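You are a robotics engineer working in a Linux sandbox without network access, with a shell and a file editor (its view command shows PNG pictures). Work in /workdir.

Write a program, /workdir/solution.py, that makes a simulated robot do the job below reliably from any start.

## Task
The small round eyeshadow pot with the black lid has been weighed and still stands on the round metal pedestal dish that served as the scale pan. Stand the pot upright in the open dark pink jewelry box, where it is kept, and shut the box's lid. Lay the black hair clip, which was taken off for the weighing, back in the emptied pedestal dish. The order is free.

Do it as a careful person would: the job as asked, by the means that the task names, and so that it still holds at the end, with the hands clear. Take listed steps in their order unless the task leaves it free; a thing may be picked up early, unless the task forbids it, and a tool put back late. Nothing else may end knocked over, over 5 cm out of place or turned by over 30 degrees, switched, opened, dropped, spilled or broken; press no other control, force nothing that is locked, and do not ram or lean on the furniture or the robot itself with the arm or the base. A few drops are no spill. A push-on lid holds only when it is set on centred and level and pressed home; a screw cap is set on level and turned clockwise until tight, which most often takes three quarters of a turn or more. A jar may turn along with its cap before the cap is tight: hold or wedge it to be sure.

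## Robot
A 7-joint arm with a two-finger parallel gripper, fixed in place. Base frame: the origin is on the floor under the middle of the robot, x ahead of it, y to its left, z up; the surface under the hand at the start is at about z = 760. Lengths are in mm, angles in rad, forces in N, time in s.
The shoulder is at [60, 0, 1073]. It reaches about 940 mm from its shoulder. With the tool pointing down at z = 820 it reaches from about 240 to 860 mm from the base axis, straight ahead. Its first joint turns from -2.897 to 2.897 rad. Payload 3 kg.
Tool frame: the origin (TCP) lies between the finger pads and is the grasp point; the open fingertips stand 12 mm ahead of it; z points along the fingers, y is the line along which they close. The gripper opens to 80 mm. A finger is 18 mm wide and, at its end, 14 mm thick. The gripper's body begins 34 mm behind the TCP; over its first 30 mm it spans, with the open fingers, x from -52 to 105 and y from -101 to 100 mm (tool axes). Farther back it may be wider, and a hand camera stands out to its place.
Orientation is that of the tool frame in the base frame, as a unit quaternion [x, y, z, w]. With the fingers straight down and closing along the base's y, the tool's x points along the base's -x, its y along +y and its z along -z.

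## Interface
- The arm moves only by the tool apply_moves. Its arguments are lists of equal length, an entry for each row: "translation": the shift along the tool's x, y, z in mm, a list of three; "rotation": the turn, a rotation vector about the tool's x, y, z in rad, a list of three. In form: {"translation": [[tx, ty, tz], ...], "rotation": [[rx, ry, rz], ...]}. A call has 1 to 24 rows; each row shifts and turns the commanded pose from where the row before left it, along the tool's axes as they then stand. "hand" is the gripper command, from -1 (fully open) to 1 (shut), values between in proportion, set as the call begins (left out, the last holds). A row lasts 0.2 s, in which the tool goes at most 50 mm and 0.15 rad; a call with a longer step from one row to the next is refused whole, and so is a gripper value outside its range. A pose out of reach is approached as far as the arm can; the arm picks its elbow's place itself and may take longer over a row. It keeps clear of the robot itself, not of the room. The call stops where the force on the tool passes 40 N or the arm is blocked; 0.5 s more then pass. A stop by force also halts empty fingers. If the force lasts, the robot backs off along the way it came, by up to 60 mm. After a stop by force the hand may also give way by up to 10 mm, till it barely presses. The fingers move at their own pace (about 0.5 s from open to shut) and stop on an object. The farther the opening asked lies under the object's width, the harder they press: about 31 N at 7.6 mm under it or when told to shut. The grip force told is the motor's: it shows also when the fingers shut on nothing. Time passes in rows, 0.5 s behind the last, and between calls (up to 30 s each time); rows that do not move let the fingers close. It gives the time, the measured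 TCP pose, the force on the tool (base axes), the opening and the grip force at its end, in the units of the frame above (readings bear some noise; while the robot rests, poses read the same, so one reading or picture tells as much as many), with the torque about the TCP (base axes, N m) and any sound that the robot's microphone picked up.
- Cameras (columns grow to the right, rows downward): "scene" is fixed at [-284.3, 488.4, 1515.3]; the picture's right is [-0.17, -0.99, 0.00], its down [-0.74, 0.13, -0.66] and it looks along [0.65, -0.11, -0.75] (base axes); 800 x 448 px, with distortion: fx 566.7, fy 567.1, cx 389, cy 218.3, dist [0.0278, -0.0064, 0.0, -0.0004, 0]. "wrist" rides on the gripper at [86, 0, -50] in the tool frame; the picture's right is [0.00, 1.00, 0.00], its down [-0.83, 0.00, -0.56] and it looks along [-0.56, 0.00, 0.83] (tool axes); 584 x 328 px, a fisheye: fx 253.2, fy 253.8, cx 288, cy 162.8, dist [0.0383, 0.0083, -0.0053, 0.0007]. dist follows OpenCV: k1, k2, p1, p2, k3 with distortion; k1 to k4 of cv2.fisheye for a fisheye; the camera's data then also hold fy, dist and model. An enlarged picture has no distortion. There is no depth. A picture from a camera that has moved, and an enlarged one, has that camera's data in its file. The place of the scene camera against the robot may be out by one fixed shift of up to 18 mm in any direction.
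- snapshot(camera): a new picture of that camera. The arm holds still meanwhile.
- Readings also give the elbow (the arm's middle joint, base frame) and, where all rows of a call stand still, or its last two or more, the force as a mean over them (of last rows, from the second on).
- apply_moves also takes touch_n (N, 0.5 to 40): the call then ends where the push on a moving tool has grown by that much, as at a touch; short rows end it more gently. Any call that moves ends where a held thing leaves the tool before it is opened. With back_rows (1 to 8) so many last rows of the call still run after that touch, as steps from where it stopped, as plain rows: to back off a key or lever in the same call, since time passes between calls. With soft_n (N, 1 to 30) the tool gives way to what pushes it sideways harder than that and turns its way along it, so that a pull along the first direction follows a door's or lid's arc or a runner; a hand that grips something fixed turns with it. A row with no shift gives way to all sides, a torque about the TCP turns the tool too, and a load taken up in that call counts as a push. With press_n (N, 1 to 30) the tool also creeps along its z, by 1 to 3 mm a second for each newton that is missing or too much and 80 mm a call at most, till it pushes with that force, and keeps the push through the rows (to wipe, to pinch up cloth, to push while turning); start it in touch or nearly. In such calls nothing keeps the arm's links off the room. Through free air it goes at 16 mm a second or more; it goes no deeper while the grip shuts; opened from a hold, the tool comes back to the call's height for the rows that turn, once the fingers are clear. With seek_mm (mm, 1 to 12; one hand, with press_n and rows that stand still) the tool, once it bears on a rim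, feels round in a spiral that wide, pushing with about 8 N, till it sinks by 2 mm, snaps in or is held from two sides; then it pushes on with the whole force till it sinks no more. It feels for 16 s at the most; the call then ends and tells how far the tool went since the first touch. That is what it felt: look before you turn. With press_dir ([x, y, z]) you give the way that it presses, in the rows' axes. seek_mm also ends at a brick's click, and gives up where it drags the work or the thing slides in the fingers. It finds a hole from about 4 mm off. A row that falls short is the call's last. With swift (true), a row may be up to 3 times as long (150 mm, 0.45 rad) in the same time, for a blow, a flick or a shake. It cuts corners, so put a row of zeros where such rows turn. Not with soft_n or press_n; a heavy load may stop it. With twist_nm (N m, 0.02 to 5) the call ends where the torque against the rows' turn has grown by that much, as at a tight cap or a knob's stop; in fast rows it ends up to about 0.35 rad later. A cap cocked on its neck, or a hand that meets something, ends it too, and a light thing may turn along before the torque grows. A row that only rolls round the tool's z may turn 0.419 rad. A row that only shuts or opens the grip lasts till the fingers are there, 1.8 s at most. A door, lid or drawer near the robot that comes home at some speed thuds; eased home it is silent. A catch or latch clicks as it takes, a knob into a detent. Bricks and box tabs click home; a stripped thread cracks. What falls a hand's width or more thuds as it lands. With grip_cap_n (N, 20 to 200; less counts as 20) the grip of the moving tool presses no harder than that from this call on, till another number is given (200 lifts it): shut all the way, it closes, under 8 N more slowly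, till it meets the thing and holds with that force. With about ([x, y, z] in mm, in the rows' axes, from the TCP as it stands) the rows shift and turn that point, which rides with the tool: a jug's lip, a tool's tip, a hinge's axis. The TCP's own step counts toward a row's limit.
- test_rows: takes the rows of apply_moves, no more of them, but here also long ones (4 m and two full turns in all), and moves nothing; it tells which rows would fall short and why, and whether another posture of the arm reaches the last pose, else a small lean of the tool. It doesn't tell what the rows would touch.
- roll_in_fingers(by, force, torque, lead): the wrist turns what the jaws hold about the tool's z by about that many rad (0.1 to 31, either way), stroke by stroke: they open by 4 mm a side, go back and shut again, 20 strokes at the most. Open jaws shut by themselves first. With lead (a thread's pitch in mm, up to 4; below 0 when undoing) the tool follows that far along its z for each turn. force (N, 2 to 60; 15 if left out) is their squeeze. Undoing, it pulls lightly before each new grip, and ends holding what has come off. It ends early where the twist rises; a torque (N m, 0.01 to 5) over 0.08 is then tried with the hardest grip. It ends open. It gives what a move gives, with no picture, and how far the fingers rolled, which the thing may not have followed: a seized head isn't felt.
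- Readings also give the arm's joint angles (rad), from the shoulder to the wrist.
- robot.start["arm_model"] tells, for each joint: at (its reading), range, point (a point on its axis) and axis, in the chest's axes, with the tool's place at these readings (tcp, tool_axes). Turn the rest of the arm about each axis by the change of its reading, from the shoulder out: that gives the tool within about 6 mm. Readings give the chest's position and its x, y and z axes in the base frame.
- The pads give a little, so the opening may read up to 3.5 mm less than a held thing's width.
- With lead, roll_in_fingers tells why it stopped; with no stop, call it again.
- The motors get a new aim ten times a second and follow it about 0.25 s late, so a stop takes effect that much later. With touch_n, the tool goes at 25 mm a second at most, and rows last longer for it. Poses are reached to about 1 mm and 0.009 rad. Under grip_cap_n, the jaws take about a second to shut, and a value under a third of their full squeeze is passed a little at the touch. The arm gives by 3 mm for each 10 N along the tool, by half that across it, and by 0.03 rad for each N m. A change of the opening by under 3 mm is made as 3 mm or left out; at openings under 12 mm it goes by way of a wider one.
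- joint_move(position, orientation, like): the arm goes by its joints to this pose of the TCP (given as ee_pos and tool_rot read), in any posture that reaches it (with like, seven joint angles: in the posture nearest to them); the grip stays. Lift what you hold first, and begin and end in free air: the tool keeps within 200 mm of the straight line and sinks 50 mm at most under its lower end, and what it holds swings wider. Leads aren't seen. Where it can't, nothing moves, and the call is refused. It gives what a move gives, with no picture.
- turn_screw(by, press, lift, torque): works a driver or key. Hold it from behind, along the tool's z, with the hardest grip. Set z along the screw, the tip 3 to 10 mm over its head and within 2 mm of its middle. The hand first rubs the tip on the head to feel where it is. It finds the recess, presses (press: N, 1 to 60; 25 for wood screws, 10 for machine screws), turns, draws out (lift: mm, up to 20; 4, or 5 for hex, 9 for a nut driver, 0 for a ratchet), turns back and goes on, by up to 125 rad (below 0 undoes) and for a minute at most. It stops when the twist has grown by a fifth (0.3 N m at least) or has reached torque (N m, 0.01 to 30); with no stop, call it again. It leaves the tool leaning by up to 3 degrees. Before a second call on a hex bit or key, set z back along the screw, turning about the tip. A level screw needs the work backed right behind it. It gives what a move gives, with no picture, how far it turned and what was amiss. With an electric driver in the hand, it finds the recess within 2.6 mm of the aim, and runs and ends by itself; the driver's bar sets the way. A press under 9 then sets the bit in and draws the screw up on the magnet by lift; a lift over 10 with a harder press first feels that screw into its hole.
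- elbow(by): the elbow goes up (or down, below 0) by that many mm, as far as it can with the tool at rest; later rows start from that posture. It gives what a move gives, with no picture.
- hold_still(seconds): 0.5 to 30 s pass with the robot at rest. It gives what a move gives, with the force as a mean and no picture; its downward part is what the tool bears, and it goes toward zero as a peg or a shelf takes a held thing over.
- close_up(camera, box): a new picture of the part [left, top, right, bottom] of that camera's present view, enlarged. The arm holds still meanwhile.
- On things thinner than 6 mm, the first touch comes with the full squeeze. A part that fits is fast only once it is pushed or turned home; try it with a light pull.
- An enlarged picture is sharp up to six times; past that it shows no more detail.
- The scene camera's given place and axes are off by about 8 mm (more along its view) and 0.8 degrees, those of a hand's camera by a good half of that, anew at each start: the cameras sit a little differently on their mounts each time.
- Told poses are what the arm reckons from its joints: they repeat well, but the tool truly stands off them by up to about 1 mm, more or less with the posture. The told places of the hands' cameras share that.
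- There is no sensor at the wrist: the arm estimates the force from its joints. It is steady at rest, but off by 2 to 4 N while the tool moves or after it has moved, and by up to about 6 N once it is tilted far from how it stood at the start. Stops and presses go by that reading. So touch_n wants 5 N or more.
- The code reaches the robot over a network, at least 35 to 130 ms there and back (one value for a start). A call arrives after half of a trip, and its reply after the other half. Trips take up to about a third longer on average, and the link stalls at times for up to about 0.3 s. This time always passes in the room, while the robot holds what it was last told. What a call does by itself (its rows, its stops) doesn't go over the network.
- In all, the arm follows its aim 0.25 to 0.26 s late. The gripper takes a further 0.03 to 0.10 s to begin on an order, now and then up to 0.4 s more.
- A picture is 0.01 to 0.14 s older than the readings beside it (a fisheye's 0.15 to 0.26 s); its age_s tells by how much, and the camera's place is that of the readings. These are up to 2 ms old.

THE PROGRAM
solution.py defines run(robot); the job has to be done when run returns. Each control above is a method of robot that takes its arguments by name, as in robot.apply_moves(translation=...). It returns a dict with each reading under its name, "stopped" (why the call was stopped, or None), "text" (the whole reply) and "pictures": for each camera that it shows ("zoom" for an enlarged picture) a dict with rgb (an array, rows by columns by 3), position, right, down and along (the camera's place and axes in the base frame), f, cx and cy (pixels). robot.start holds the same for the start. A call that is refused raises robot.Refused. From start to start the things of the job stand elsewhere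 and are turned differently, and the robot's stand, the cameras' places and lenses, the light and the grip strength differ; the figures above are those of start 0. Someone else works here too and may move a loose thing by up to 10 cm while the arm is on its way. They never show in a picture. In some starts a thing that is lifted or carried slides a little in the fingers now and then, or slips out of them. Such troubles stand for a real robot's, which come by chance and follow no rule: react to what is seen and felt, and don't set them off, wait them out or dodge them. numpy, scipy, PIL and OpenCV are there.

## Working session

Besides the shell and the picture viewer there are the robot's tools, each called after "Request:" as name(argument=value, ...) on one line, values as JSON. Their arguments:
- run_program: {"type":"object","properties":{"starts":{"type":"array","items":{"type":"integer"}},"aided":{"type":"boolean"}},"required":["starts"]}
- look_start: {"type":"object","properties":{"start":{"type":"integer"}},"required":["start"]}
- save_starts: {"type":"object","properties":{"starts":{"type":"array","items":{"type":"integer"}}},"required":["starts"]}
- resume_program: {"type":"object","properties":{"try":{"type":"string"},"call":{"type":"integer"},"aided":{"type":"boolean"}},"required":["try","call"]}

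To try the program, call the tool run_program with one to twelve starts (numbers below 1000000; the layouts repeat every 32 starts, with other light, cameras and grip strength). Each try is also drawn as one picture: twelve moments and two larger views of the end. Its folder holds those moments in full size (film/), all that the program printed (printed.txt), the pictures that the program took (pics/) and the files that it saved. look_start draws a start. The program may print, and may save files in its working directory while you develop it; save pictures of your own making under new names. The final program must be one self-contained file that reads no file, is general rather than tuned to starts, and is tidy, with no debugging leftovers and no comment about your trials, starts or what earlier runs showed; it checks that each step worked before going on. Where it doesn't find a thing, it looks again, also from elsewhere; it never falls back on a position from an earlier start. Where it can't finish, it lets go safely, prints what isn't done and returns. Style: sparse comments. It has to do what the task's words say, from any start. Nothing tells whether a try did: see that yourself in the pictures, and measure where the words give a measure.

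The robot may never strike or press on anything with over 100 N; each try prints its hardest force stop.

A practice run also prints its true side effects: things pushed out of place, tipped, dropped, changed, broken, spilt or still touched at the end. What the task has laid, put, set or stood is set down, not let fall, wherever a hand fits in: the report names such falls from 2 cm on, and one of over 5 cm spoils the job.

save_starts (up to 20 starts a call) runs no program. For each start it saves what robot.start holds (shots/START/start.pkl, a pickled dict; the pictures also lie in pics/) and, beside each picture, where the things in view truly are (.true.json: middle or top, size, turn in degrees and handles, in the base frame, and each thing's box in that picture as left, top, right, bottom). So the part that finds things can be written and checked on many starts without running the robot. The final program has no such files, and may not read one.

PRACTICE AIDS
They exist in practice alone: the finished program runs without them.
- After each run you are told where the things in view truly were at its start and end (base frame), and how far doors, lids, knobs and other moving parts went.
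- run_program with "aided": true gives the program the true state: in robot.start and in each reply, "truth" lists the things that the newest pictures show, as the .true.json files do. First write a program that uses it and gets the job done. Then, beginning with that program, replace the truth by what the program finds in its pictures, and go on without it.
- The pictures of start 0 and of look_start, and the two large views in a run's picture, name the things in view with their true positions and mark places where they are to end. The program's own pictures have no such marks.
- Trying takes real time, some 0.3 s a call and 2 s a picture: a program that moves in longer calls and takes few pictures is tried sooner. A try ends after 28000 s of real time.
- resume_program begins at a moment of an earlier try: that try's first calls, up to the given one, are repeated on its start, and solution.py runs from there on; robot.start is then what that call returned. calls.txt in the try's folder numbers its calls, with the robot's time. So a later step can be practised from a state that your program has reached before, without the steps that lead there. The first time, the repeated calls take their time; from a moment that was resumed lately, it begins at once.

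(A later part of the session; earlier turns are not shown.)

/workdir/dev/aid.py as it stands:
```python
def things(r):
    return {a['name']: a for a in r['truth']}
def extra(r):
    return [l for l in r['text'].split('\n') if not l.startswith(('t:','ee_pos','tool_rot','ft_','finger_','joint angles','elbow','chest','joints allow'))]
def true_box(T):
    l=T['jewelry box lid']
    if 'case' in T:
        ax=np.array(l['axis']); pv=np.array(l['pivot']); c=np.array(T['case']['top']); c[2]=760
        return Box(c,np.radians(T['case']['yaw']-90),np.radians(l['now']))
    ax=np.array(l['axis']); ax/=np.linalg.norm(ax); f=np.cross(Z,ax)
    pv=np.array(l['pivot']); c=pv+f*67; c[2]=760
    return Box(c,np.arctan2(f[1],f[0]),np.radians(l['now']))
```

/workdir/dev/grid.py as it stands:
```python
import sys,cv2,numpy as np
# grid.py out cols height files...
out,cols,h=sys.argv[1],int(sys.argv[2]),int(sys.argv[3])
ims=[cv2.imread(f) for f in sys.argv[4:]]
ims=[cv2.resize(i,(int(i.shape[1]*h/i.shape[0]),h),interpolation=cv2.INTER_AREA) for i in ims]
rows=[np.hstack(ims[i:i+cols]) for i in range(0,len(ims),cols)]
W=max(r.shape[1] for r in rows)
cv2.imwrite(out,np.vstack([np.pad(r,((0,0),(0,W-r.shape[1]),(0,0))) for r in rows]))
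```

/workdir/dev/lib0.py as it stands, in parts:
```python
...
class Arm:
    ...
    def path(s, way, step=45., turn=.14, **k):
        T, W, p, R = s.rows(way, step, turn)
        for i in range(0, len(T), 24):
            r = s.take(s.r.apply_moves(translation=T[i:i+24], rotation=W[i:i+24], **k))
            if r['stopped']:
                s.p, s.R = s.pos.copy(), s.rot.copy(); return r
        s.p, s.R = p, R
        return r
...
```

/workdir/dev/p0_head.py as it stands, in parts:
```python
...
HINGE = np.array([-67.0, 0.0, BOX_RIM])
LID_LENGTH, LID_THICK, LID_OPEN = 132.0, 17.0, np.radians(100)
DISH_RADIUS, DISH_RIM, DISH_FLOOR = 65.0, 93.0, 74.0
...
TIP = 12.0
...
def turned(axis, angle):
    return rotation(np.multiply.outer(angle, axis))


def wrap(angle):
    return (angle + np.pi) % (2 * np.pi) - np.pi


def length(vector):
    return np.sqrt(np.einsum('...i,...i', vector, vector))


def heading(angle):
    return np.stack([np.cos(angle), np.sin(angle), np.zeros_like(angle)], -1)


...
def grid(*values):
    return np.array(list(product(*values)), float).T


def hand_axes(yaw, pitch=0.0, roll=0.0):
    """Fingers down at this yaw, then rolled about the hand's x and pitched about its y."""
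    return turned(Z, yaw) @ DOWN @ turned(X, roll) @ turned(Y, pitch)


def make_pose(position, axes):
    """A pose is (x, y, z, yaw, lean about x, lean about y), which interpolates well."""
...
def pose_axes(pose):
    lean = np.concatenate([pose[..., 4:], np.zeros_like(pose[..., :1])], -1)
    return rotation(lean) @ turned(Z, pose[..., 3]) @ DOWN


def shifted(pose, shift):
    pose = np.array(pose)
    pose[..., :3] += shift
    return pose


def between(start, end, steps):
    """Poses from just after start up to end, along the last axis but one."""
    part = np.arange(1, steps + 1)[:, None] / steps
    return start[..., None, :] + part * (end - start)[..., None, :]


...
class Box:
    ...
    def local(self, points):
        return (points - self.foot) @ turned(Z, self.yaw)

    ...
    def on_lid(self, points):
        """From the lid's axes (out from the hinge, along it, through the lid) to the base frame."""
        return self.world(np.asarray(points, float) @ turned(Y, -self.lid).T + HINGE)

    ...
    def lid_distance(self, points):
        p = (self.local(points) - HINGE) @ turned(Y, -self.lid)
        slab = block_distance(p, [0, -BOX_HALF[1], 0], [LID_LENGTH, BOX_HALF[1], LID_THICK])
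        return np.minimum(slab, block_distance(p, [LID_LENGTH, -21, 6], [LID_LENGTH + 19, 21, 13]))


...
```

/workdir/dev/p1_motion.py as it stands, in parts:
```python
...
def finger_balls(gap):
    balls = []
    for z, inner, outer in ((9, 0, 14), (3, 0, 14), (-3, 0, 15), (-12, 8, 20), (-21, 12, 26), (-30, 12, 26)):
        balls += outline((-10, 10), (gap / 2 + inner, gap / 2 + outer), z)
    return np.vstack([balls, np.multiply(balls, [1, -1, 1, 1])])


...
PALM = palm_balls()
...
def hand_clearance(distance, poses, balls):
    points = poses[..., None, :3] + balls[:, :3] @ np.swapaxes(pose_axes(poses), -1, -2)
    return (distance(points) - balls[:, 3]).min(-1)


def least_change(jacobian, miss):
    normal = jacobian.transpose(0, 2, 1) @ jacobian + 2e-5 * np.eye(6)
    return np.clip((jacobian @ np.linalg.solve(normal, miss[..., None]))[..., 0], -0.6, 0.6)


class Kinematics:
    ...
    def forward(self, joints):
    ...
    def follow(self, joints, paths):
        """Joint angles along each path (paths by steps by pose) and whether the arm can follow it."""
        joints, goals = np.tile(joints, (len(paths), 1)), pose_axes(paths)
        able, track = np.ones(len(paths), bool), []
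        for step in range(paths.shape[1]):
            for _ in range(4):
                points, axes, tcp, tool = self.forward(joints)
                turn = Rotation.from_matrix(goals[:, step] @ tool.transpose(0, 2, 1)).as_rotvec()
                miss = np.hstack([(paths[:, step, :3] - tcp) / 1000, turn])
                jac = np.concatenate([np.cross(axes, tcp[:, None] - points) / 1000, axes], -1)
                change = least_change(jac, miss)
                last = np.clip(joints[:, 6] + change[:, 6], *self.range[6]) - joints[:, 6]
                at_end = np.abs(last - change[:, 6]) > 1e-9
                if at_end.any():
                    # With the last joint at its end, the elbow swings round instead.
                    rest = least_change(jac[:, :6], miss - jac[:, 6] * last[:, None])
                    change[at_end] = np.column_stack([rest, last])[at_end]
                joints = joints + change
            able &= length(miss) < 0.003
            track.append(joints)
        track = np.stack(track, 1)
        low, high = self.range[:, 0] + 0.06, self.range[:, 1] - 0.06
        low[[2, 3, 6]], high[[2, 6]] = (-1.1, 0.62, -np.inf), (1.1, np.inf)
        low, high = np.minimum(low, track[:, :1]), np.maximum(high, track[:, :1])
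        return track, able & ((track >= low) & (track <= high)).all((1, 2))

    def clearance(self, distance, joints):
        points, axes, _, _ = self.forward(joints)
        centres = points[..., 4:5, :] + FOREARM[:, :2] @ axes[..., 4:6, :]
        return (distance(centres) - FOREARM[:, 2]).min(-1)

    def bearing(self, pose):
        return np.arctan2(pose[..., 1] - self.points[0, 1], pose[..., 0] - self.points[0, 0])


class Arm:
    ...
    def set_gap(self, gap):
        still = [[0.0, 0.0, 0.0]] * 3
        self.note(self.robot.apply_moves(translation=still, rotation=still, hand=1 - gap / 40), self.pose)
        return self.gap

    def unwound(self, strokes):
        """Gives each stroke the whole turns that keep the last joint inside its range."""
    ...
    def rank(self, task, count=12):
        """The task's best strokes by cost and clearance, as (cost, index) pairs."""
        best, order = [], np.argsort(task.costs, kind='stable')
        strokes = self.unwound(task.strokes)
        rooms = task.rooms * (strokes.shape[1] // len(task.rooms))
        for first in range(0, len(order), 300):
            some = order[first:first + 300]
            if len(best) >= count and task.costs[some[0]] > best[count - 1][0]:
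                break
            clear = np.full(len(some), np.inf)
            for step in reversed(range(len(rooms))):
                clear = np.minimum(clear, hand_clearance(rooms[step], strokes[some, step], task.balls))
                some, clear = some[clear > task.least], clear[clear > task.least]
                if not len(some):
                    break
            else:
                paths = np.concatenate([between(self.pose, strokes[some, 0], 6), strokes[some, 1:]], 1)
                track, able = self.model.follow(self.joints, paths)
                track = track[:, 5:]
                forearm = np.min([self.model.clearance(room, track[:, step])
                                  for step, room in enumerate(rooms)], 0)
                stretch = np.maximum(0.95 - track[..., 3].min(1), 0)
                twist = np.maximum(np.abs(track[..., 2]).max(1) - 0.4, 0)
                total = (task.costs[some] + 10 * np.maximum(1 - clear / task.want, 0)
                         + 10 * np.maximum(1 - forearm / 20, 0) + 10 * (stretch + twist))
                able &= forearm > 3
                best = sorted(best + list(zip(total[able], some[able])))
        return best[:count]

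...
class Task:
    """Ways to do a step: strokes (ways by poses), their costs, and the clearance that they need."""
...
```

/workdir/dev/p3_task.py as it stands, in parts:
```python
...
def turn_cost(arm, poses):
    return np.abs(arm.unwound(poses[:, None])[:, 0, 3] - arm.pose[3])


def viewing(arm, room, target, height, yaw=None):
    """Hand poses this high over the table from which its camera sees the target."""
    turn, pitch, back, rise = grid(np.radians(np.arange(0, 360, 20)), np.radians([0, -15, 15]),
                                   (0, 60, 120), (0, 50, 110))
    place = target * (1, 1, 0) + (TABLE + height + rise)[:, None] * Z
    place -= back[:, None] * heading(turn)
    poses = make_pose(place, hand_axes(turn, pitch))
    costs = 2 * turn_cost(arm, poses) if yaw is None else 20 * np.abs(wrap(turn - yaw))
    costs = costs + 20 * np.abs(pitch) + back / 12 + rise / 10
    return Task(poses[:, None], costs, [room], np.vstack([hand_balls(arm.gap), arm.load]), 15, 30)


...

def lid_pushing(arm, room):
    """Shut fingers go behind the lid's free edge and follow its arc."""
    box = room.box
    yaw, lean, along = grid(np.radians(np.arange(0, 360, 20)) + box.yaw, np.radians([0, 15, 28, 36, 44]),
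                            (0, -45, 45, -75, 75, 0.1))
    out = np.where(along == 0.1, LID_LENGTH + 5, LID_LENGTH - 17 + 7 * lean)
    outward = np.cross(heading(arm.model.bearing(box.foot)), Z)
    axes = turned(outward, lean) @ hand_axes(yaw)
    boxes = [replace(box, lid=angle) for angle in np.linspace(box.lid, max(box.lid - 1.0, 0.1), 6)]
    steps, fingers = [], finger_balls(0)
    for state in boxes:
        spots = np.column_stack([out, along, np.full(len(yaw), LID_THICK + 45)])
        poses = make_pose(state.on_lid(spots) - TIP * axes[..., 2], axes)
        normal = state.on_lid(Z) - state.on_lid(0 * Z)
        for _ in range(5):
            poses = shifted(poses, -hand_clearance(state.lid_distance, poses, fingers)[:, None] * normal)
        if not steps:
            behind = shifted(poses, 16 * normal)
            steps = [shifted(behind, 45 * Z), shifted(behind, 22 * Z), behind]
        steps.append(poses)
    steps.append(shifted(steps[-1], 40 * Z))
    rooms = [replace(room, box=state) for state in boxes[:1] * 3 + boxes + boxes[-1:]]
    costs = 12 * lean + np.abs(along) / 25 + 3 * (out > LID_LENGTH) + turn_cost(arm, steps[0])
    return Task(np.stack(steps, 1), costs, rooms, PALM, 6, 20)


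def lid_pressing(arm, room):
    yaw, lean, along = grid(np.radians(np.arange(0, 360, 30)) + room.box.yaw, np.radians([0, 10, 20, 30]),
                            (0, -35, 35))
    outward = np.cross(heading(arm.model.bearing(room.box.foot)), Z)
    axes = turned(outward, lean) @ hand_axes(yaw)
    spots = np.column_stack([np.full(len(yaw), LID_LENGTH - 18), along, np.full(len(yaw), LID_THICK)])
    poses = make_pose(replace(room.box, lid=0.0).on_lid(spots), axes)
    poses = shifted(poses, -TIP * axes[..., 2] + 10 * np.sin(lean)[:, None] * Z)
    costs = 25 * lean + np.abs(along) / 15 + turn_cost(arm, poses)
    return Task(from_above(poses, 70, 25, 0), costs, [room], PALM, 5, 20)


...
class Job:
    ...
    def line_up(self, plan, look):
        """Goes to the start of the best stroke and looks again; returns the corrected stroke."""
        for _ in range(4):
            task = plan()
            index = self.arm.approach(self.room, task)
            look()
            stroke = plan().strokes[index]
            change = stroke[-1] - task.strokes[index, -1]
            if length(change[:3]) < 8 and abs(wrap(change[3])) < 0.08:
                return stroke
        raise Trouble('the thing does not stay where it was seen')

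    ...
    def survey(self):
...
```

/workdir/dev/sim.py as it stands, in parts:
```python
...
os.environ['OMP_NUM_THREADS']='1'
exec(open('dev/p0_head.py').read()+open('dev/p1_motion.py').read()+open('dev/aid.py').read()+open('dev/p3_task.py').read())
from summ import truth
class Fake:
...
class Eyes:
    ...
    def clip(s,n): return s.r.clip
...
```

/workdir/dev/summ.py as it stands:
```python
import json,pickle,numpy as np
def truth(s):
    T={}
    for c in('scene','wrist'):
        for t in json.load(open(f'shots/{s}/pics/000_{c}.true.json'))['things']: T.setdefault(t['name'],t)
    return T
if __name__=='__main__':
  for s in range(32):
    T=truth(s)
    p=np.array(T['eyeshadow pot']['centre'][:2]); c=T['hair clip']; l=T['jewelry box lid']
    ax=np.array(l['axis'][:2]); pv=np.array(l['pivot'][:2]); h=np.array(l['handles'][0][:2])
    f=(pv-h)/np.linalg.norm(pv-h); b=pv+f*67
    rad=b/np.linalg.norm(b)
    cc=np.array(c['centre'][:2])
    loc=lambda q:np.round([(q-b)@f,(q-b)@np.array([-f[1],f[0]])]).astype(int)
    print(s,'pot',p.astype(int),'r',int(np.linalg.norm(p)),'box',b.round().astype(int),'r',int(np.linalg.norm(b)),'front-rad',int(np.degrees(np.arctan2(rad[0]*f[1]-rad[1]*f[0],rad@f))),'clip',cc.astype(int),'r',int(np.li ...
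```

```bash
cd /workdir && cat > dev/t27b.py <<'E'
import sys; sys.path.insert(0,'dev')
from sim import *
n=int(sys.argv[1])
r=Fake(n); job=Job(r); job.survey(); arm=job.arm
arm.set_gap(0)
t=lid_pushing(arm,job.room)
S=arm.unwound(t.strokes)
clear=np.stack([hand_clearance(rm,S[:,i],t.balls) for i,rm in enumerate(t.rooms)],1)
paths=np.concatenate([between(arm.pose,S[:,0],6),S[:,1:]],1)
track,able=arm.model.follow(arm.joints,paths)
track=track[:,5:]
fa=np.min([arm.model.clearance(rm,track[:,i]) for i,rm in enumerate(t.rooms)],0)
lean=np.degrees(length(S[:,0,4:])).round()
for l in np.unique(lean):
    m=lean==l
    ok=m&(clear.min(1)>6)
    print(l,m.sum(),'clear',ok.sum(),'able',(m&able).sum(),'both',(ok&able).sum(),'fa',(ok&able&(fa>3)).sum(), 'best elbow', track[m][:,:,3].min(1).max().round(2), 'best clear', clear[m].min(1).max().round(1))
    i=np.flatnonzero(ok)
    if len(i):
        i=i[np.argmax(track[i][:,:,3].min(1))]; print(track[i].round(2)[[0,2,-2,-1]], S[i,[0,2]].round(1))
print(arm.rank(t))
print(arm.model.range)
E
OMP_NUM_THREADS=1 python3 dev/t27b.py 27 2>&1 | tail -60
```

```text
0.0 108 clear 68 able 0 both 0 fa 0 best elbow 0.66 best clear 28.5
[[ 1.61  0.91  0.01  0.73 -0.01  1.49 -1.47]
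 [ 1.6   0.91  0.02  0.73 -0.01  1.49 -1.47]
 [ 1.59  0.71  0.02  1.29 -0.02  1.14 -1.5 ]
 [ 1.59  0.68  0.02  1.24 -0.01  1.22 -1.5 ]] [[  15.   895.2 1028.7    3.1    0.    -0. ]
 [  15.   895.2  983.7    3.1    0.    -0. ]]
15.0 108 clear 33 able 0 both 0 fa 0 best elbow 0.83 best clear 19.8
[[ 1.69  0.87 -0.14  0.93  0.11  1.08 -2.91]
 [ 1.64  1.02 -0.04  0.74  0.04  1.11 -2.89]
 [ 1.64  0.56 -0.05  1.62  0.04  0.7  -2.93]
 [ 1.65  0.51 -0.05  1.59  0.04  0.77 -2.92]] [[1.4500e+01 8.9610e+02 1.0276e+03 4.5000e+00 3.0000e-01 0.0000e+00]
 [1.4500e+01 8.9610e+02 9.8260e+02 4.5000e+00 3.0000e-01 0.0000e+00]]
28.0 108 clear 4 able 0 both 0 fa 0 best elbow 0.55 best clear 10.3
[[ 1.63  1.34 -0.06  0.14  0.05  1.17  0.26]
 [ 1.63  1.39 -0.01  0.19  0.    1.08  0.27]
 [ 1.6   2.   -0.01 -0.88  0.01  1.54  0.24]
 [ 1.6   1.92 -0.01 -0.87  0.01  1.6   0.24]] [[1.3600e+01 9.0080e+02 1.0253e+03 1.4000e+00 5.0000e-01 0.0000e+00]
 [1.3600e+01 9.0080e+02 9.8030e+02 1.4000e+00 5.0000e-01 0.0000e+00]]
36.0 108 clear 0 able 18 both 0 fa 0 best elbow 0.89 best clear 3.8
44.0 108 clear 0 able 81 both 0 fa 0 best elbow 1.01 best clear -0.7
[]
[[-2.86234  2.86234]
 [-1.72788  1.72788]
 [-2.86234  2.86234]
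 [ 0.10472  3.03687]
 [-2.86234  2.86234]
 [-0.57596  3.12414]
 [-3.64774  2.07694]]
```

```bash
cd /workdir && python3 dev/grid.py dev/g.png 3 300 shots/{0,3,5,8,11,14,17,21,27}/pics/000_scene.png && ls runs/014_start12 runs/013_start9 && cat shots/0/pics/000_scene.true.json | head -c 3000
```

```text
runs/013_start9:
calls.txt
film
film.png
pics
printed.txt
solution.py
v00_dish.pkl
v01_dish.pkl
v02_dish.pkl
v03_pot.pkl
v04_box.pkl
v05_pot.pkl
v06_box.pkl
v07_pot.pkl
v08_box.pkl
v09_box.pkl
v10_box.pkl
v11_box.pkl
v12_box.pkl
v13_clip.pkl
v14_clip.pkl
v15_dish.pkl
v16_clip.pkl

runs/014_start12:
calls.txt
film
film.png
pics
printed.txt
solution.py
v00_dish.pkl
v01_dish.pkl
v02_dish.pkl
v03_pot.pkl
v04_box.pkl
v05_pot.pkl
v06_box.pkl
v07_pot.pkl
v08_box.pkl
v09_box.pkl
v10_box.pkl
v11_box.pkl
v12_box.pkl
v13_clip.pkl
v14_clip.pkl
v15_dish.pkl
v16_clip.pkl
{"time_s": 0.0, "things": [{"name": "eyeshadow pot", "centre": [426.0, 408.0, 844.0], "size": [44.0, 43.0, 21.0], "yaw": -45.0, "tilt": 0, "foot_top_z": [834.0, 855.0], "box": [359, 179, 384, 189]}, {"name": "case", "top": [195.0, 546.0, 765.0], "size": [180.0, 120.0], "yaw": 68.0}, {"name": "jewelry box lid", "centre": [115.0, 578.0, 910.0], "handles": [[101.0, 584.0, 984.0]], "moves": "turns", "axis": [-0.37, -0.93, 0.0], "pivot": [133.0, 571.0, 845.0], "now": 100.0, "shut_open": [0.0, 100.0], "box": [175, 284, 352, 365]}, {"name": "hair clip", "centre": [319.0, 291.0, 764.0], "size": [52.0, 11.0, 7.0], "yaw": -162.0, "tilt": 0, "foot_top_z": [760.0, 767.0], "box": [440, 236, 461, 258]}, {"name": "clip stand", "top": [426.0, 408.0, 834.0], "size": [80.0, 80.0], "yaw": -45.0}, {"name": "eyeshadow pot lid", "centre": [426.0, 408.0, 854.0], "size": [45.0, 45.0, 11.0], "yaw": -45.0, "tilt": 0, "foot_top_z": [848.0, 859.0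], "box": [358, 161, 385, 184]}, {"name": "pedestal dish", "centre": [426.0, 408.0, 807.0], "size": [132.0, 129.0, 93.0], "yaw": -45.0, "tilt": 0, "foot_top_z": [760.0, 853.0], "box": [333, 148, 410, 228]}, {"name": "black hair clip arm", "centre": [319.0, 291.0, 766.0], "moves": "turns", "axis": [-0.3, 0.95, 0.0], "pivot": [328.0, 294.0, 765.0], "now": -0.0, "shut_open": [0.0, 24.0], "box": [441, 232, 461, 256]}, {"name": "jewelry box", "centre": [198.0, 545.0, 802.0], "size": [190.0, 136.0, 85.0], "yaw": 68.0, "tilt": 0, "foot_top_z": [760.0, 845.0], "box": [224, 255, 376, 382]}, {"name": "mirror head", "centre": [703.0, 610.0, 1088.0], "handles": [[703.0, 610.0, 1185.0]], "moves": "turns", "axis": [-0.71, 0.71, 0.0], "pivot": [703.0, 610.0, 1088.0], "now": -0.0, "shut_open": [0.0, 180.0], "box": [166, -15, 274, 37]}]}
```

View /workdir/dev/g.png

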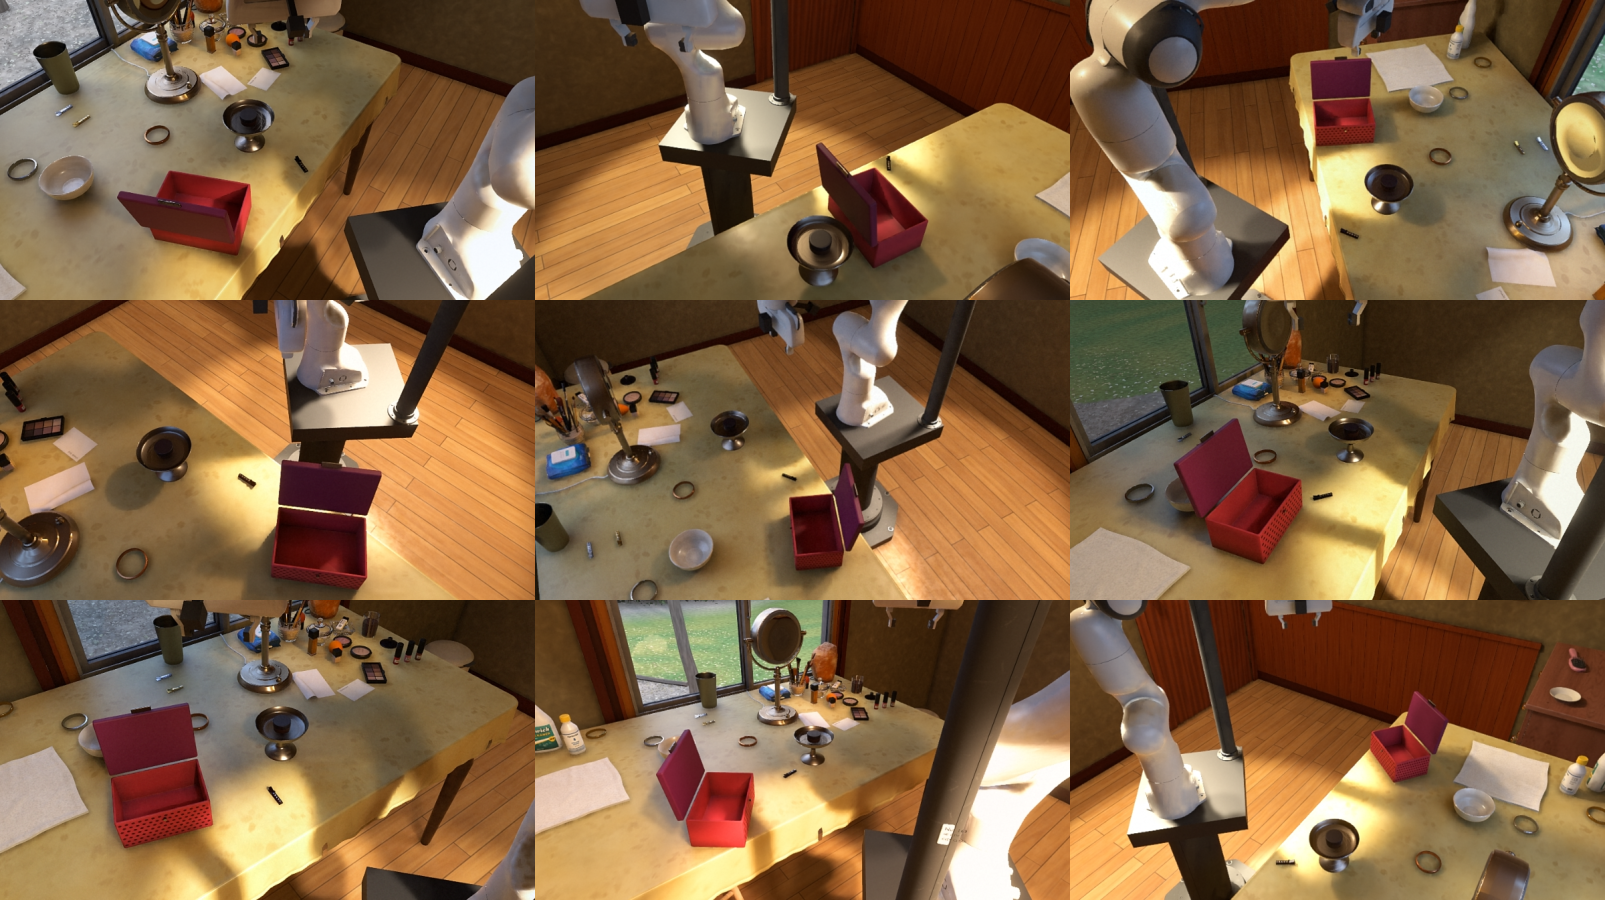

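```bash
cd /workdir && cat > dev/showv.py <<'E'
import sys,pickle,glob,cv2,numpy as np
# showv.py out cols which files
out,cols,which=sys.argv[1],int(sys.argv[2]),int(sys.argv[3])
ims=[]
for f in sys.argv[4:]:
    d=pickle.load(open(f,'rb')); p=d['pics'][min(which,len(d['pics'])-1)]
    im=np.ascontiguousarray(p['rgb'][...,::-1]); h=300 if which==0 else 320
    im=cv2.resize(im,(int(im.shape[1]*h/im.shape[0]),h),interpolation=cv2.INTER_AREA)
    cv2.putText(im,f.split('start')[-1][:-4],(4,14),0,.45,(255,255,255),1); ims.append(im)
rows=[np.hstack(ims[i:i+cols]) for i in range(0,len(ims),cols)]
W=max(r.shape[1] for r in rows)
cv2.imwrite(out,np.vstack([np.pad(r,((0,0),(0,W-r.shape[1]),(0,0))) for r in rows]))
E
python3 dev/showv.py dev/g.png 3 0 runs/014_start12/v0[0-9]*.pkl runs/014_start12/v1[0-4]*.pkl
```

```text
(no output)
```

View /workdir/dev/g.png

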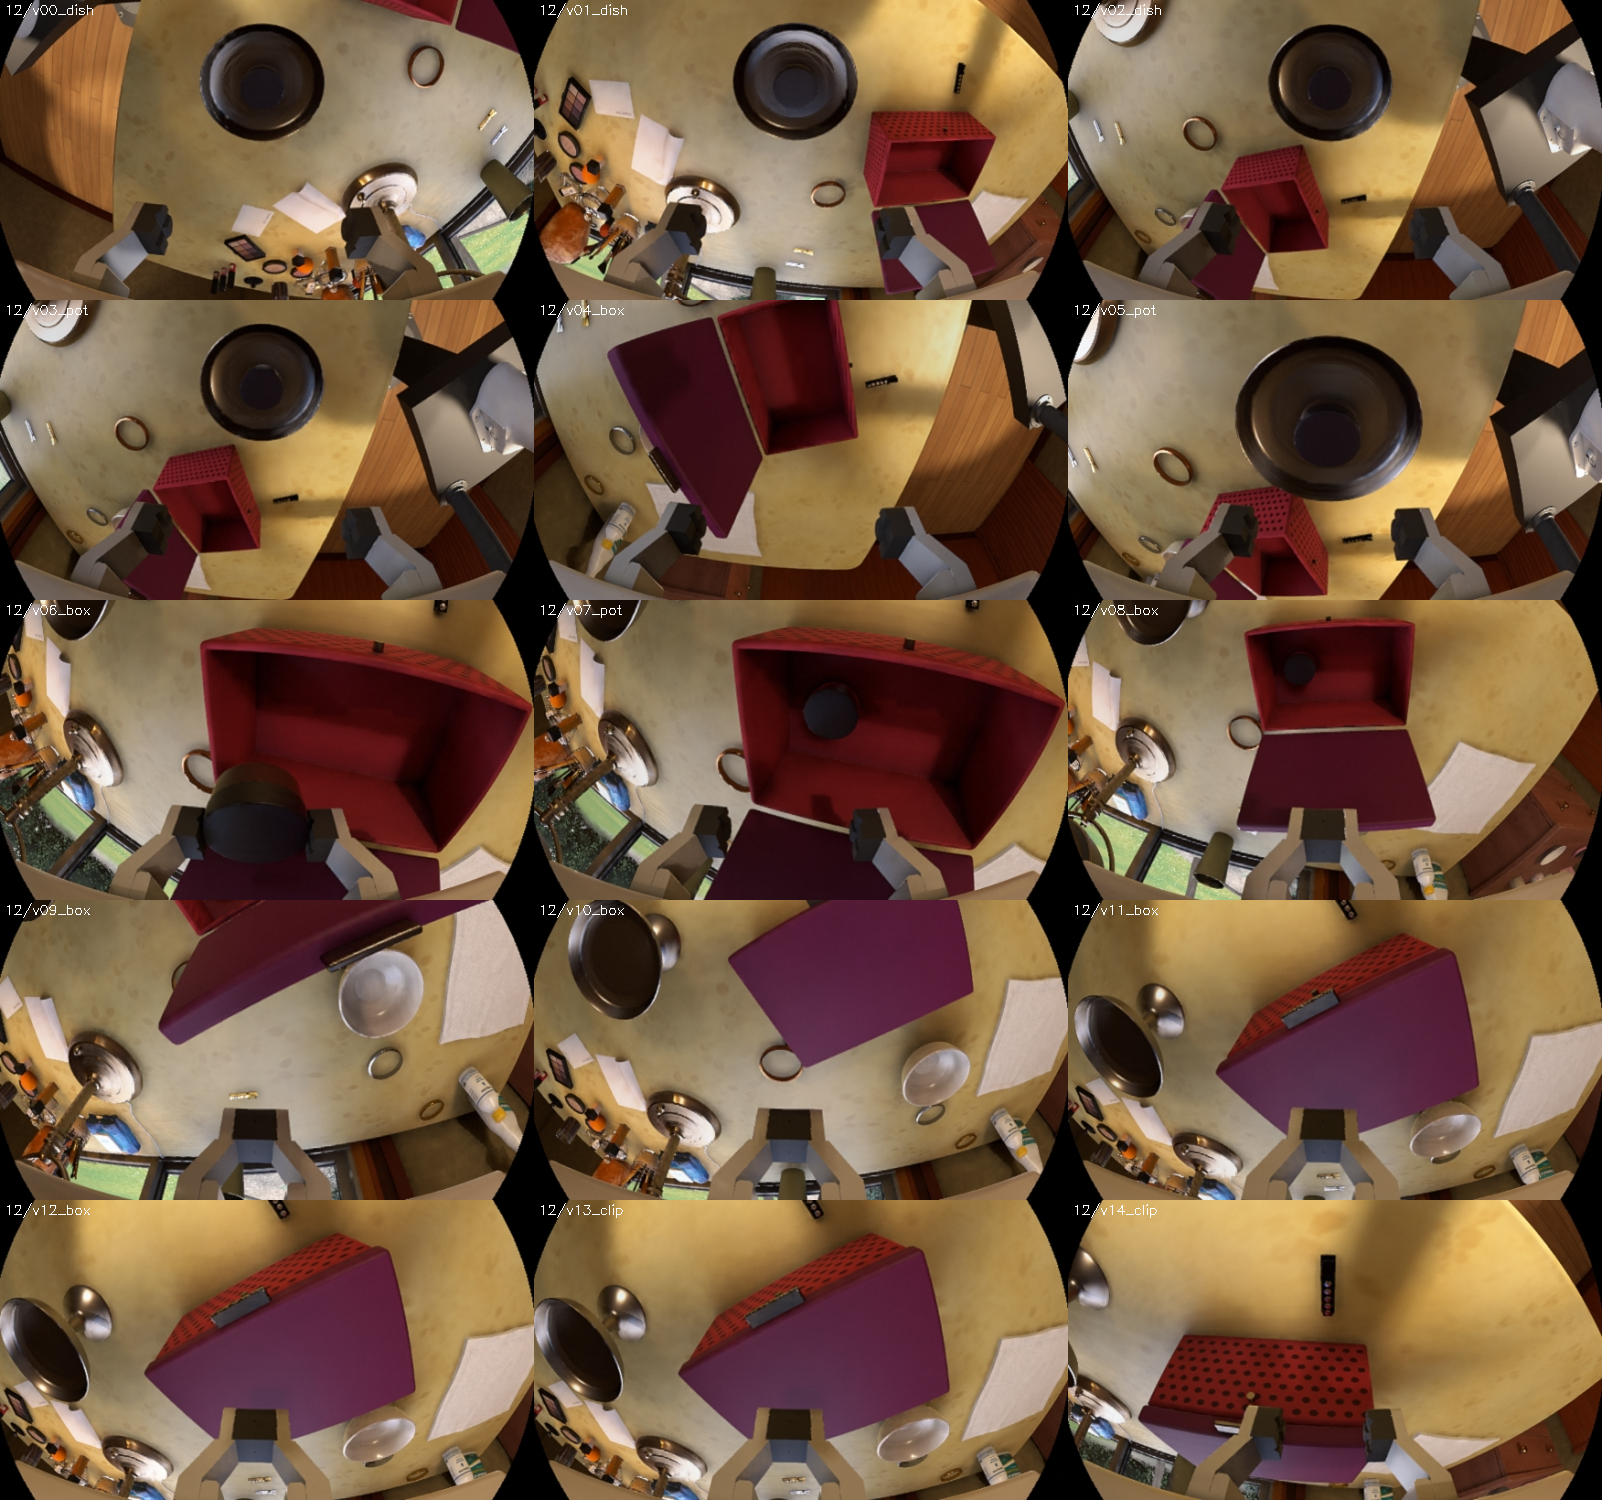

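```bash
cd /workdir && python3 dev/showv.py dev/g.png 5 1 runs/014_start{3,12,15,27,29}/v03_pot.pkl runs/014_start{3,12,15,27,29}/v05_pot.pkl runs/014_start{3,12,15,27,29}/v07_pot.pkl $(for s in 3 12 15 18 29; do ls runs/014_start$s/v*clip.pkl | tail -1; done)
```

```text
(no output)
```

View /workdir/dev/g.png

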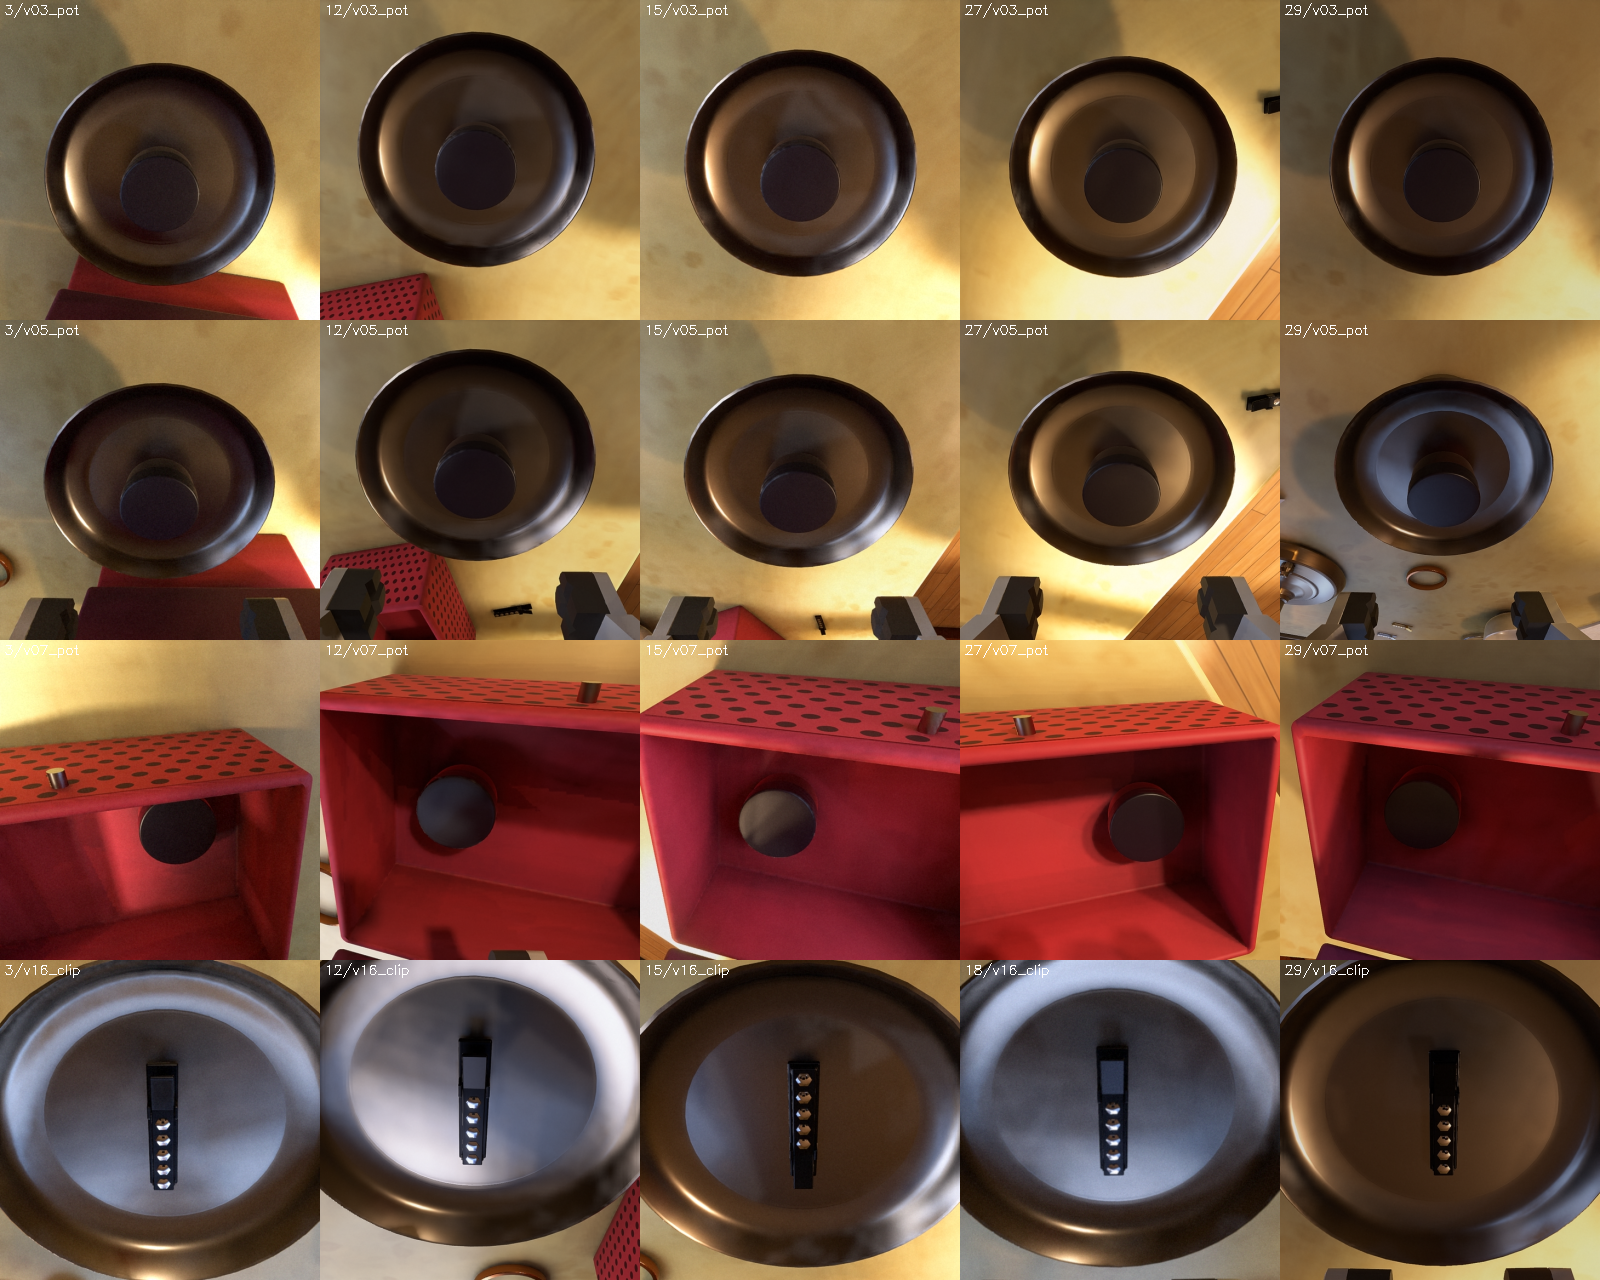

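```bash
cd /workdir && python3 - <<'E'
import re
s=open('dev/p1_motion.py').read()
s=s.replace('''    return np.clip((jacobian @ np.linalg.solve(normal, miss[..., None]))[..., 0], -0.6, 0.6)''','''    change = (jacobian @ np.linalg.solve(normal, miss[..., None]))[..., 0]
    return change / np.maximum(np.abs(change).max(-1, keepdims=True) / 0.5, 1)''')
s=s.replace('''            for _ in range(4):
                points, axes, tcp, tool = self.forward(joints)
                turn = Rotation.from_matrix(goals[:, step] @ tool.transpose(0, 2, 1)).as_rotvec()
                miss = np.hstack([(paths[:, step, :3] - tcp) / 1000, turn])
''','''            for _ in range(7):
                points, axes, tcp, tool = self.forward(joints)
                turn = Rotation.from_matrix(goals[:, step] @ tool.transpose(0, 2, 1)).as_rotvec()
                miss = np.hstack([(paths[:, step, :3] - tcp) / 1000, turn])
                if (length(miss[able]) < 0.001).all():
                    break
''')
s=s.replace('''                joints = joints + change
''','''                joints = joints + change
                joints[:, 3] = np.maximum(joints[:, 3], 0.55)
''')
s=s.replace("stretch = np.maximum(0.95 - track[..., 3].min(1), 0)","stretch = 3 * np.maximum(1.0 - track[..., 3].min(1), 0)")
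open('dev/p1_motion.py','w').write(s)
s=open('dev/p3_task.py').read()
old=s[s.index("def lid_pushing"):s.index("def lid_pressing")]
new='''def lid_pushing(arm, room):
    """Shut fingers go behind the lid's free edge and follow its arc, leaning out where it is far."""
    box = room.box
    yaw, lean, along, out = grid(np.radians(np.arange(0, 360, 20)) + box.yaw, np.radians([0, 15, 28, 38, 46]),
                                 (0, -45, 45, -75, 75), (LID_LENGTH - 17, LID_LENGTH - 10))
    outward = np.cross(heading(arm.model.bearing(box.foot)), Z)
    boxes = [replace(box, lid=angle) for angle in np.linspace(box.lid, max(box.lid - 1.0, 0.1), 6)]
    spots = np.column_stack([out, along, np.full(len(yaw), LID_THICK + 45)])
    reaches = np.array([length(state.on_lid(spots) - arm.model.points[0]) for state in boxes])
    steps, fingers = [], finger_balls(0)
    for state, nearer in zip(boxes, reaches.max(0) - reaches):
        axes = turned(outward, lean * np.maximum(1 - nearer / 140, 0)) @ hand_axes(yaw)
        poses = make_pose(state.on_lid(spots) - TIP * axes[..., 2], axes)
        normal = state.on_lid(Z) - state.on_lid(0 * Z)
        for _ in range(5):
            poses = shifted(poses, -hand_clearance(state.lid_distance, poses, fingers)[:, None] * normal)
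        if not steps:
            behind = shifted(poses, 16 * normal)
            steps = [shifted(behind, 45 * Z), shifted(behind, 22 * Z), behind]
        steps.append(poses)
    steps.append(shifted(steps[-1], 40 * Z))
    strokes = np.stack(steps, 1)
    strokes[..., 3] = np.unwrap(strokes[..., 3])
    rooms = [replace(room, box=state) for state in boxes[:1] * 3 + boxes + boxes[-1:]]
    costs = 12 * lean + np.abs(along) / 25 + (out - out.min()) / 2 + turn_cost(arm, steps[0])
    return Task(strokes, costs, rooms, PALM, 6, 20)


'''
s=s.replace(old,new)
s=s.replace("turn, pitch, back, rise = grid(np.radians(np.arange(0, 360, 20)), np.radians([0, -15, 15]),","turn, pitch, back, rise = grid(np.radians(np.arange(0, 360, 20)), np.radians([0, -15, 15]),")
open('dev/p3_task.py','w').write(s)
E
OMP_NUM_THREADS=1 python3 dev/t27b.py 27 2>&1 | grep -v '^ \['| cut -c1-200 | tail -20;  OMP_NUM_THREADS=1 timeout 560 python3 dev/sim.py '[27,30,1,2]'
```

```text
0.0 180 clear 140 able 0 both 0 fa 0 best elbow 0.55 best clear 28.3
[[ 1.65  1.69 -0.03  0.55 -0.1   2.51 -3.38]
15.0 180 clear 52 able 0 both 0 fa 0 best elbow 0.6 best clear 15.3
[[ 1.86  1.06 -0.49  0.61  0.42  1.27  1.98]
28.0 180 clear 2 able 0 both 0 fa 0 best elbow 0.71 best clear 9.4
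[[ 1.63  1.25  0.36  0.55 -0.43  1.03 -3.41]
38.0 180 clear 0 able 44 both 0 fa 0 best elbow 0.95 best clear 1.4
46.0 180 clear 0 able 155 both 0 fa 0 best elbow 1.03 best clear -3.4
[]
[[-2.86234  2.86234]
27 z37 fa99 ['clip -180.0 [ 0. -0.]'] {'TROUBLE there is no clear way for the hand'} 10s
30 z37 lean0 lean0 fa63 ['clip -180.0 [ 0. -0.]']  6s
1 z37 lean3 lean3 fa81 ['clip 0.0 [ 0. -0.]']  5s
2 z43 lean0 lean0 fa24 ['clip -180.0 [ -7. -10.]']  10s
```

```bash
cd /workdir && cat >> dev/t27b.py <<'E'
for l in (38,46):
    i=np.flatnonzero((lean==l)&able); i=i[np.argsort(-clear[i].min(1))[:4]]
    for k in i:
        print(l,clear[k].round(0), r.box.local(S[k,2,:3]).round(), np.degrees(wrap(S[k,2,3]-r.box.yaw)).round())
        st=np.argmin(clear[k]); P=S[k,st]; pts=P[:3]+PALM[:,:3]@pose_axes(P).T; d=t.rooms[st](pts)-PALM[:,3]; j=d.argmin(); b=t.rooms[st].box
        print('   ball',PALM[j],'lid coords',((b.local(pts[j])-HINGE)@turned(Y,-b.lid)).round(), 'tip', ((b.local(P[:3]+12*pose_axes(P)[:,2])-HINGE)@turned(Y,-b.lid)).round())
E
OMP_NUM_THREADS=1 python3 dev/t27b.py 27 2>&1 | tail -16
```

```text
38 [40. 21.  1.  1. 14. 22. 29. 37. 44. 80.] [-149.  -76.  203.] -160.0
   ball [ 17.    26.88 -37.     3.  ] lid coords [135. -97.   1.] tip [122. -75.  53.]
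38 [38. 17. -1.  1. 14. 22. 29. 37. 44. 80.] [-149.  -76.  203.] 20.0
   ball [-37.33333333 -12.         -48.           3.        ] lid coords [133. -77.  -1.] tip [122. -75.  69.]
38 [27.  5. -3. -0.  3.  9. 16. 24. 33. 73.] [-138.   74.  204.] -180.0
   ball [ 17.   57.6 -37.    3. ] lid coords [139.  15.  13.] tip [122.  75.  58.]
38 [27.  5. -3. -0.  3.  9. 16. 24. 33. 73.] [-138.   74.  204.] 0.0
   ball [-17.  -57.6 -37.    3. ] lid coords [139.  15.  13.] tip [122.  75.  58.]
46 [27.  5. -3. -3.  6. 13. 19. 26. 34. 73.] [-145.  -46.  202.] 0.0
   ball [-20.    35.64 -45.     3.  ] lid coords [140. -13.   6.] tip [122. -45.  66.]
46 [28.  5. -3. -3.  6. 13. 19. 26. 34. 73.] [-145.  -46.  202.] -180.0
   ball [ 20.   -35.64 -45.     3.  ] lid coords [140. -13.   6.] tip [122. -45.  66.]
46 [30.  7. -4. -0. 12. 14. 20. 27. 34. 74.] [-145.  -76.  202.] -180.0
   ball [ 17. -96. -37.   3.] lid coords [142.  18.  12.] tip [122. -75.  66.]
46 [29.  7. -4. -0. 12. 14. 20. 27. 34. 74.] [-145.  -76.  202.] 0.0
   ball [-17.  96. -37.   3.] lid coords [142.  18.  12.] tip [122. -75.  66.]
```

```bash
cd /workdir && python3 - <<'E'
s=open('dev/p3_task.py').read()
old=s[s.index("    yaw, lean, along, out = grid(np.radians(np.arange(0, 360, 20)) + box.yaw"):s.index("    outward = np.cross(heading(arm.model.bearing(box.foot)), Z)")]
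new='''    yaw, lean, along, depth = grid(np.radians(np.arange(0, 360, 20)) + box.yaw,
                                   np.radians([0, 15, 28, 38, 46]), (0, -45, 45, -75, 75), (17, 9))
    on_tab = (along == 0) & (depth < 17)
    out = LID_LENGTH + TAB_LENGTH * on_tab - depth + 10 * np.sin(lean)
'''
s=s.replace(old,new).replace("(out - out.min()) / 2 +","(17 - depth) / 2 +").replace("16 * normal","14 * normal")
open('dev/p3_task.py','w').write(s)
s=open('dev/p0_head.py').read()
s=s.replace("LID_LENGTH + 19,","LID_LENGTH + TAB_LENGTH,").replace("LID_LENGTH, LID_THICK, LID_OPEN = 132.0, 17.0, np.radians(100)","LID_LENGTH, LID_THICK, TAB_LENGTH, LID_OPEN = 132.0, 17.0, 19.0, np.radians(100)")
open('dev/p0_head.py','w').write(s)
E
OMP_NUM_THREADS=1 python3 dev/t27b.py 27 2>&1 | grep -v '^ \['| cut -c1-200 | head -12;  OMP_NUM_THREADS=1 timeout 560 python3 dev/sim.py 'range(27,64)'
```

```text
0.0 180 clear 140 able 0 both 0 fa 0 best elbow 0.55 best clear 33.3
[[ 1.66  1.62  0.    0.55 -0.14  2.42 -3.35]
15.0 180 clear 97 able 0 both 0 fa 0 best elbow 0.55 best clear 27.4
[[ 1.65  1.44  0.23  0.55 -0.26  1.57 -3.25]
28.0 180 clear 36 able 2 both 0 fa 0 best elbow 0.77 best clear 20.8
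[[ 1.44  0.94  0.24  0.9  -0.22  0.82 -2.52]
38.0 180 clear 10 able 89 both 10 fa 10 best elbow 1.03 best clear 15.1
[[ 1.67  0.93 -0.09  0.98  0.08  0.57 -0.12]
46.0 180 clear 2 able 163 both 2 fa 2 best elbow 1.16 best clear 10.0
[[ 1.69  0.89 -0.09  1.12  0.11  0.33 -0.14]
[(np.float64(16.010090607732486), np.int64(481)), (np.float64(17.59516548590274), np.int64(31)), (np.float64(18.681078735104197), np.int64(431)), (np.float64(19.040610491540207), np.int64(881)), (np.f
[[-2.86234  2.86234]
27 z37 lean1 lean0 fa99 ['clip -180.0 [ 0. -0.]']  6s
28 z37 lean0 lean0 fa84 ['clip 0.0 [ 0. -0.]']  5s
29 z49 lean0 lean0 fa4 ['clip 0.0 [ 0. -0.]']  12s
30 z37 lean0 lean0 fa63 ['clip -180.0 [ 0. -0.]']  6s
31 z37 lean5 lean5 fa73 ['clip 0.0 [ 0. -0.]']  6s
32 z37 lean0 lean0 fa99 ['clip 10.0 [ 0. -0.]']  5s
33 z37 lean0 lean0 fa42 ['clip -180.0 [-10.  22.]']  5s
34 z37 lean0 lean0 fa99 ['clip -180.0 [-9. -8.]']  5s
35 z37 lean0 lean0 fa73 ['clip 0.0 [ 0. -0.]']  6s
36 z37 lean0 lean0 fa99 ['clip -180.0 [ 0. -0.]']  6s
37 z43 lean0 lean0 fa20 ['clip 180.0 [ 0. -0.]']  11s
38 z37 lean0 lean0 fa38 ['clip -170.0 [-24.  -4.]']  5s
39 z45 lean0 lean0 fa22 ['clip 170.0 [  2. -24.]']  10s
40 z43 lean0 lean0 fa23 ['clip -10.0 [10. -6.]']  10s
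41 z37 lean0 lean0 fa87 ['clip 0.0 [12.  1.]']  5s
42 z45 lean0 lean0 fa7 ['clip 0.0 [ 0. -0.]']  12s
43 z43 lean0 lean0 fa21 ['clip -180.0 [ 0. -0.]']  11s
44 z37 lean0 lean0 fa99 ['clip 140.0 [10. -7.]']  5s
45 z45 lean0 lean0 fa8 ['clip 0.0 [ 0. -0.]']  10s
46 z37 lean0 lean0 fa54 ['clip -40.0 [ 5. 23.]']  5s
47 z43 lean0 lean0 fa21 ['clip 0.0 [ 0. -0.]']  12s
48 z37 lean0 lean0 fa39 ['clip -180.0 [ 0. -0.]']  5s
49 z37 lean0 lean0 fa43 ['clip -180.0 [ 0. -0.]']  5s
50 z45 lean0 lean0 fa22 ['clip -140.0 [ -8. -23.]']  11s
51 z37 lean0 lean0 fa73 ['clip 0.0 [ 0. -0.]']  5s
52 z53 lean0 lean0 fa10 ['clip 0.0 [ 0. -0.]']  14s
53 z37 lean0 lean0 fa8 ['clip 0.0 [ 0. -0.]']  7s
54 z37 lean1 lean1 fa80 ['clip 0.0 [ 0. -0.]']  5s
55 z37 lean0 lean0 fa23 ['clip -180.0 [ 0. -0.]']  6s
56 z37 lean0 lean0 fa45 ['clip 160.0 [ 0. -0.]']  6s
57 z45 lean0 lean0 fa14 ['clip -180.0 [ 0. -0.]']  11s
58 z37 lean0 lean0 fa24 ['clip 0.0 [ 0. -0.]']  5s
59 z48 lean0 lean0 fa16 ['clip 0.0 [ 0. -0.]']  12s
60 z37 lean0 lean0 fa52 ['clip 0.0 [ 0. -0.]']  5s
61 z37 lean8 lean8 fa73 ['clip -40.0 [10. -6.]']  6s
62 z58 lean0 lean0 fa4 ['clip 0.0 [ 0. -0.]']  14s
63 z45 lean0 lean0 fa5 ['clip -180.0 [ 0. -0.]']  13s
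```

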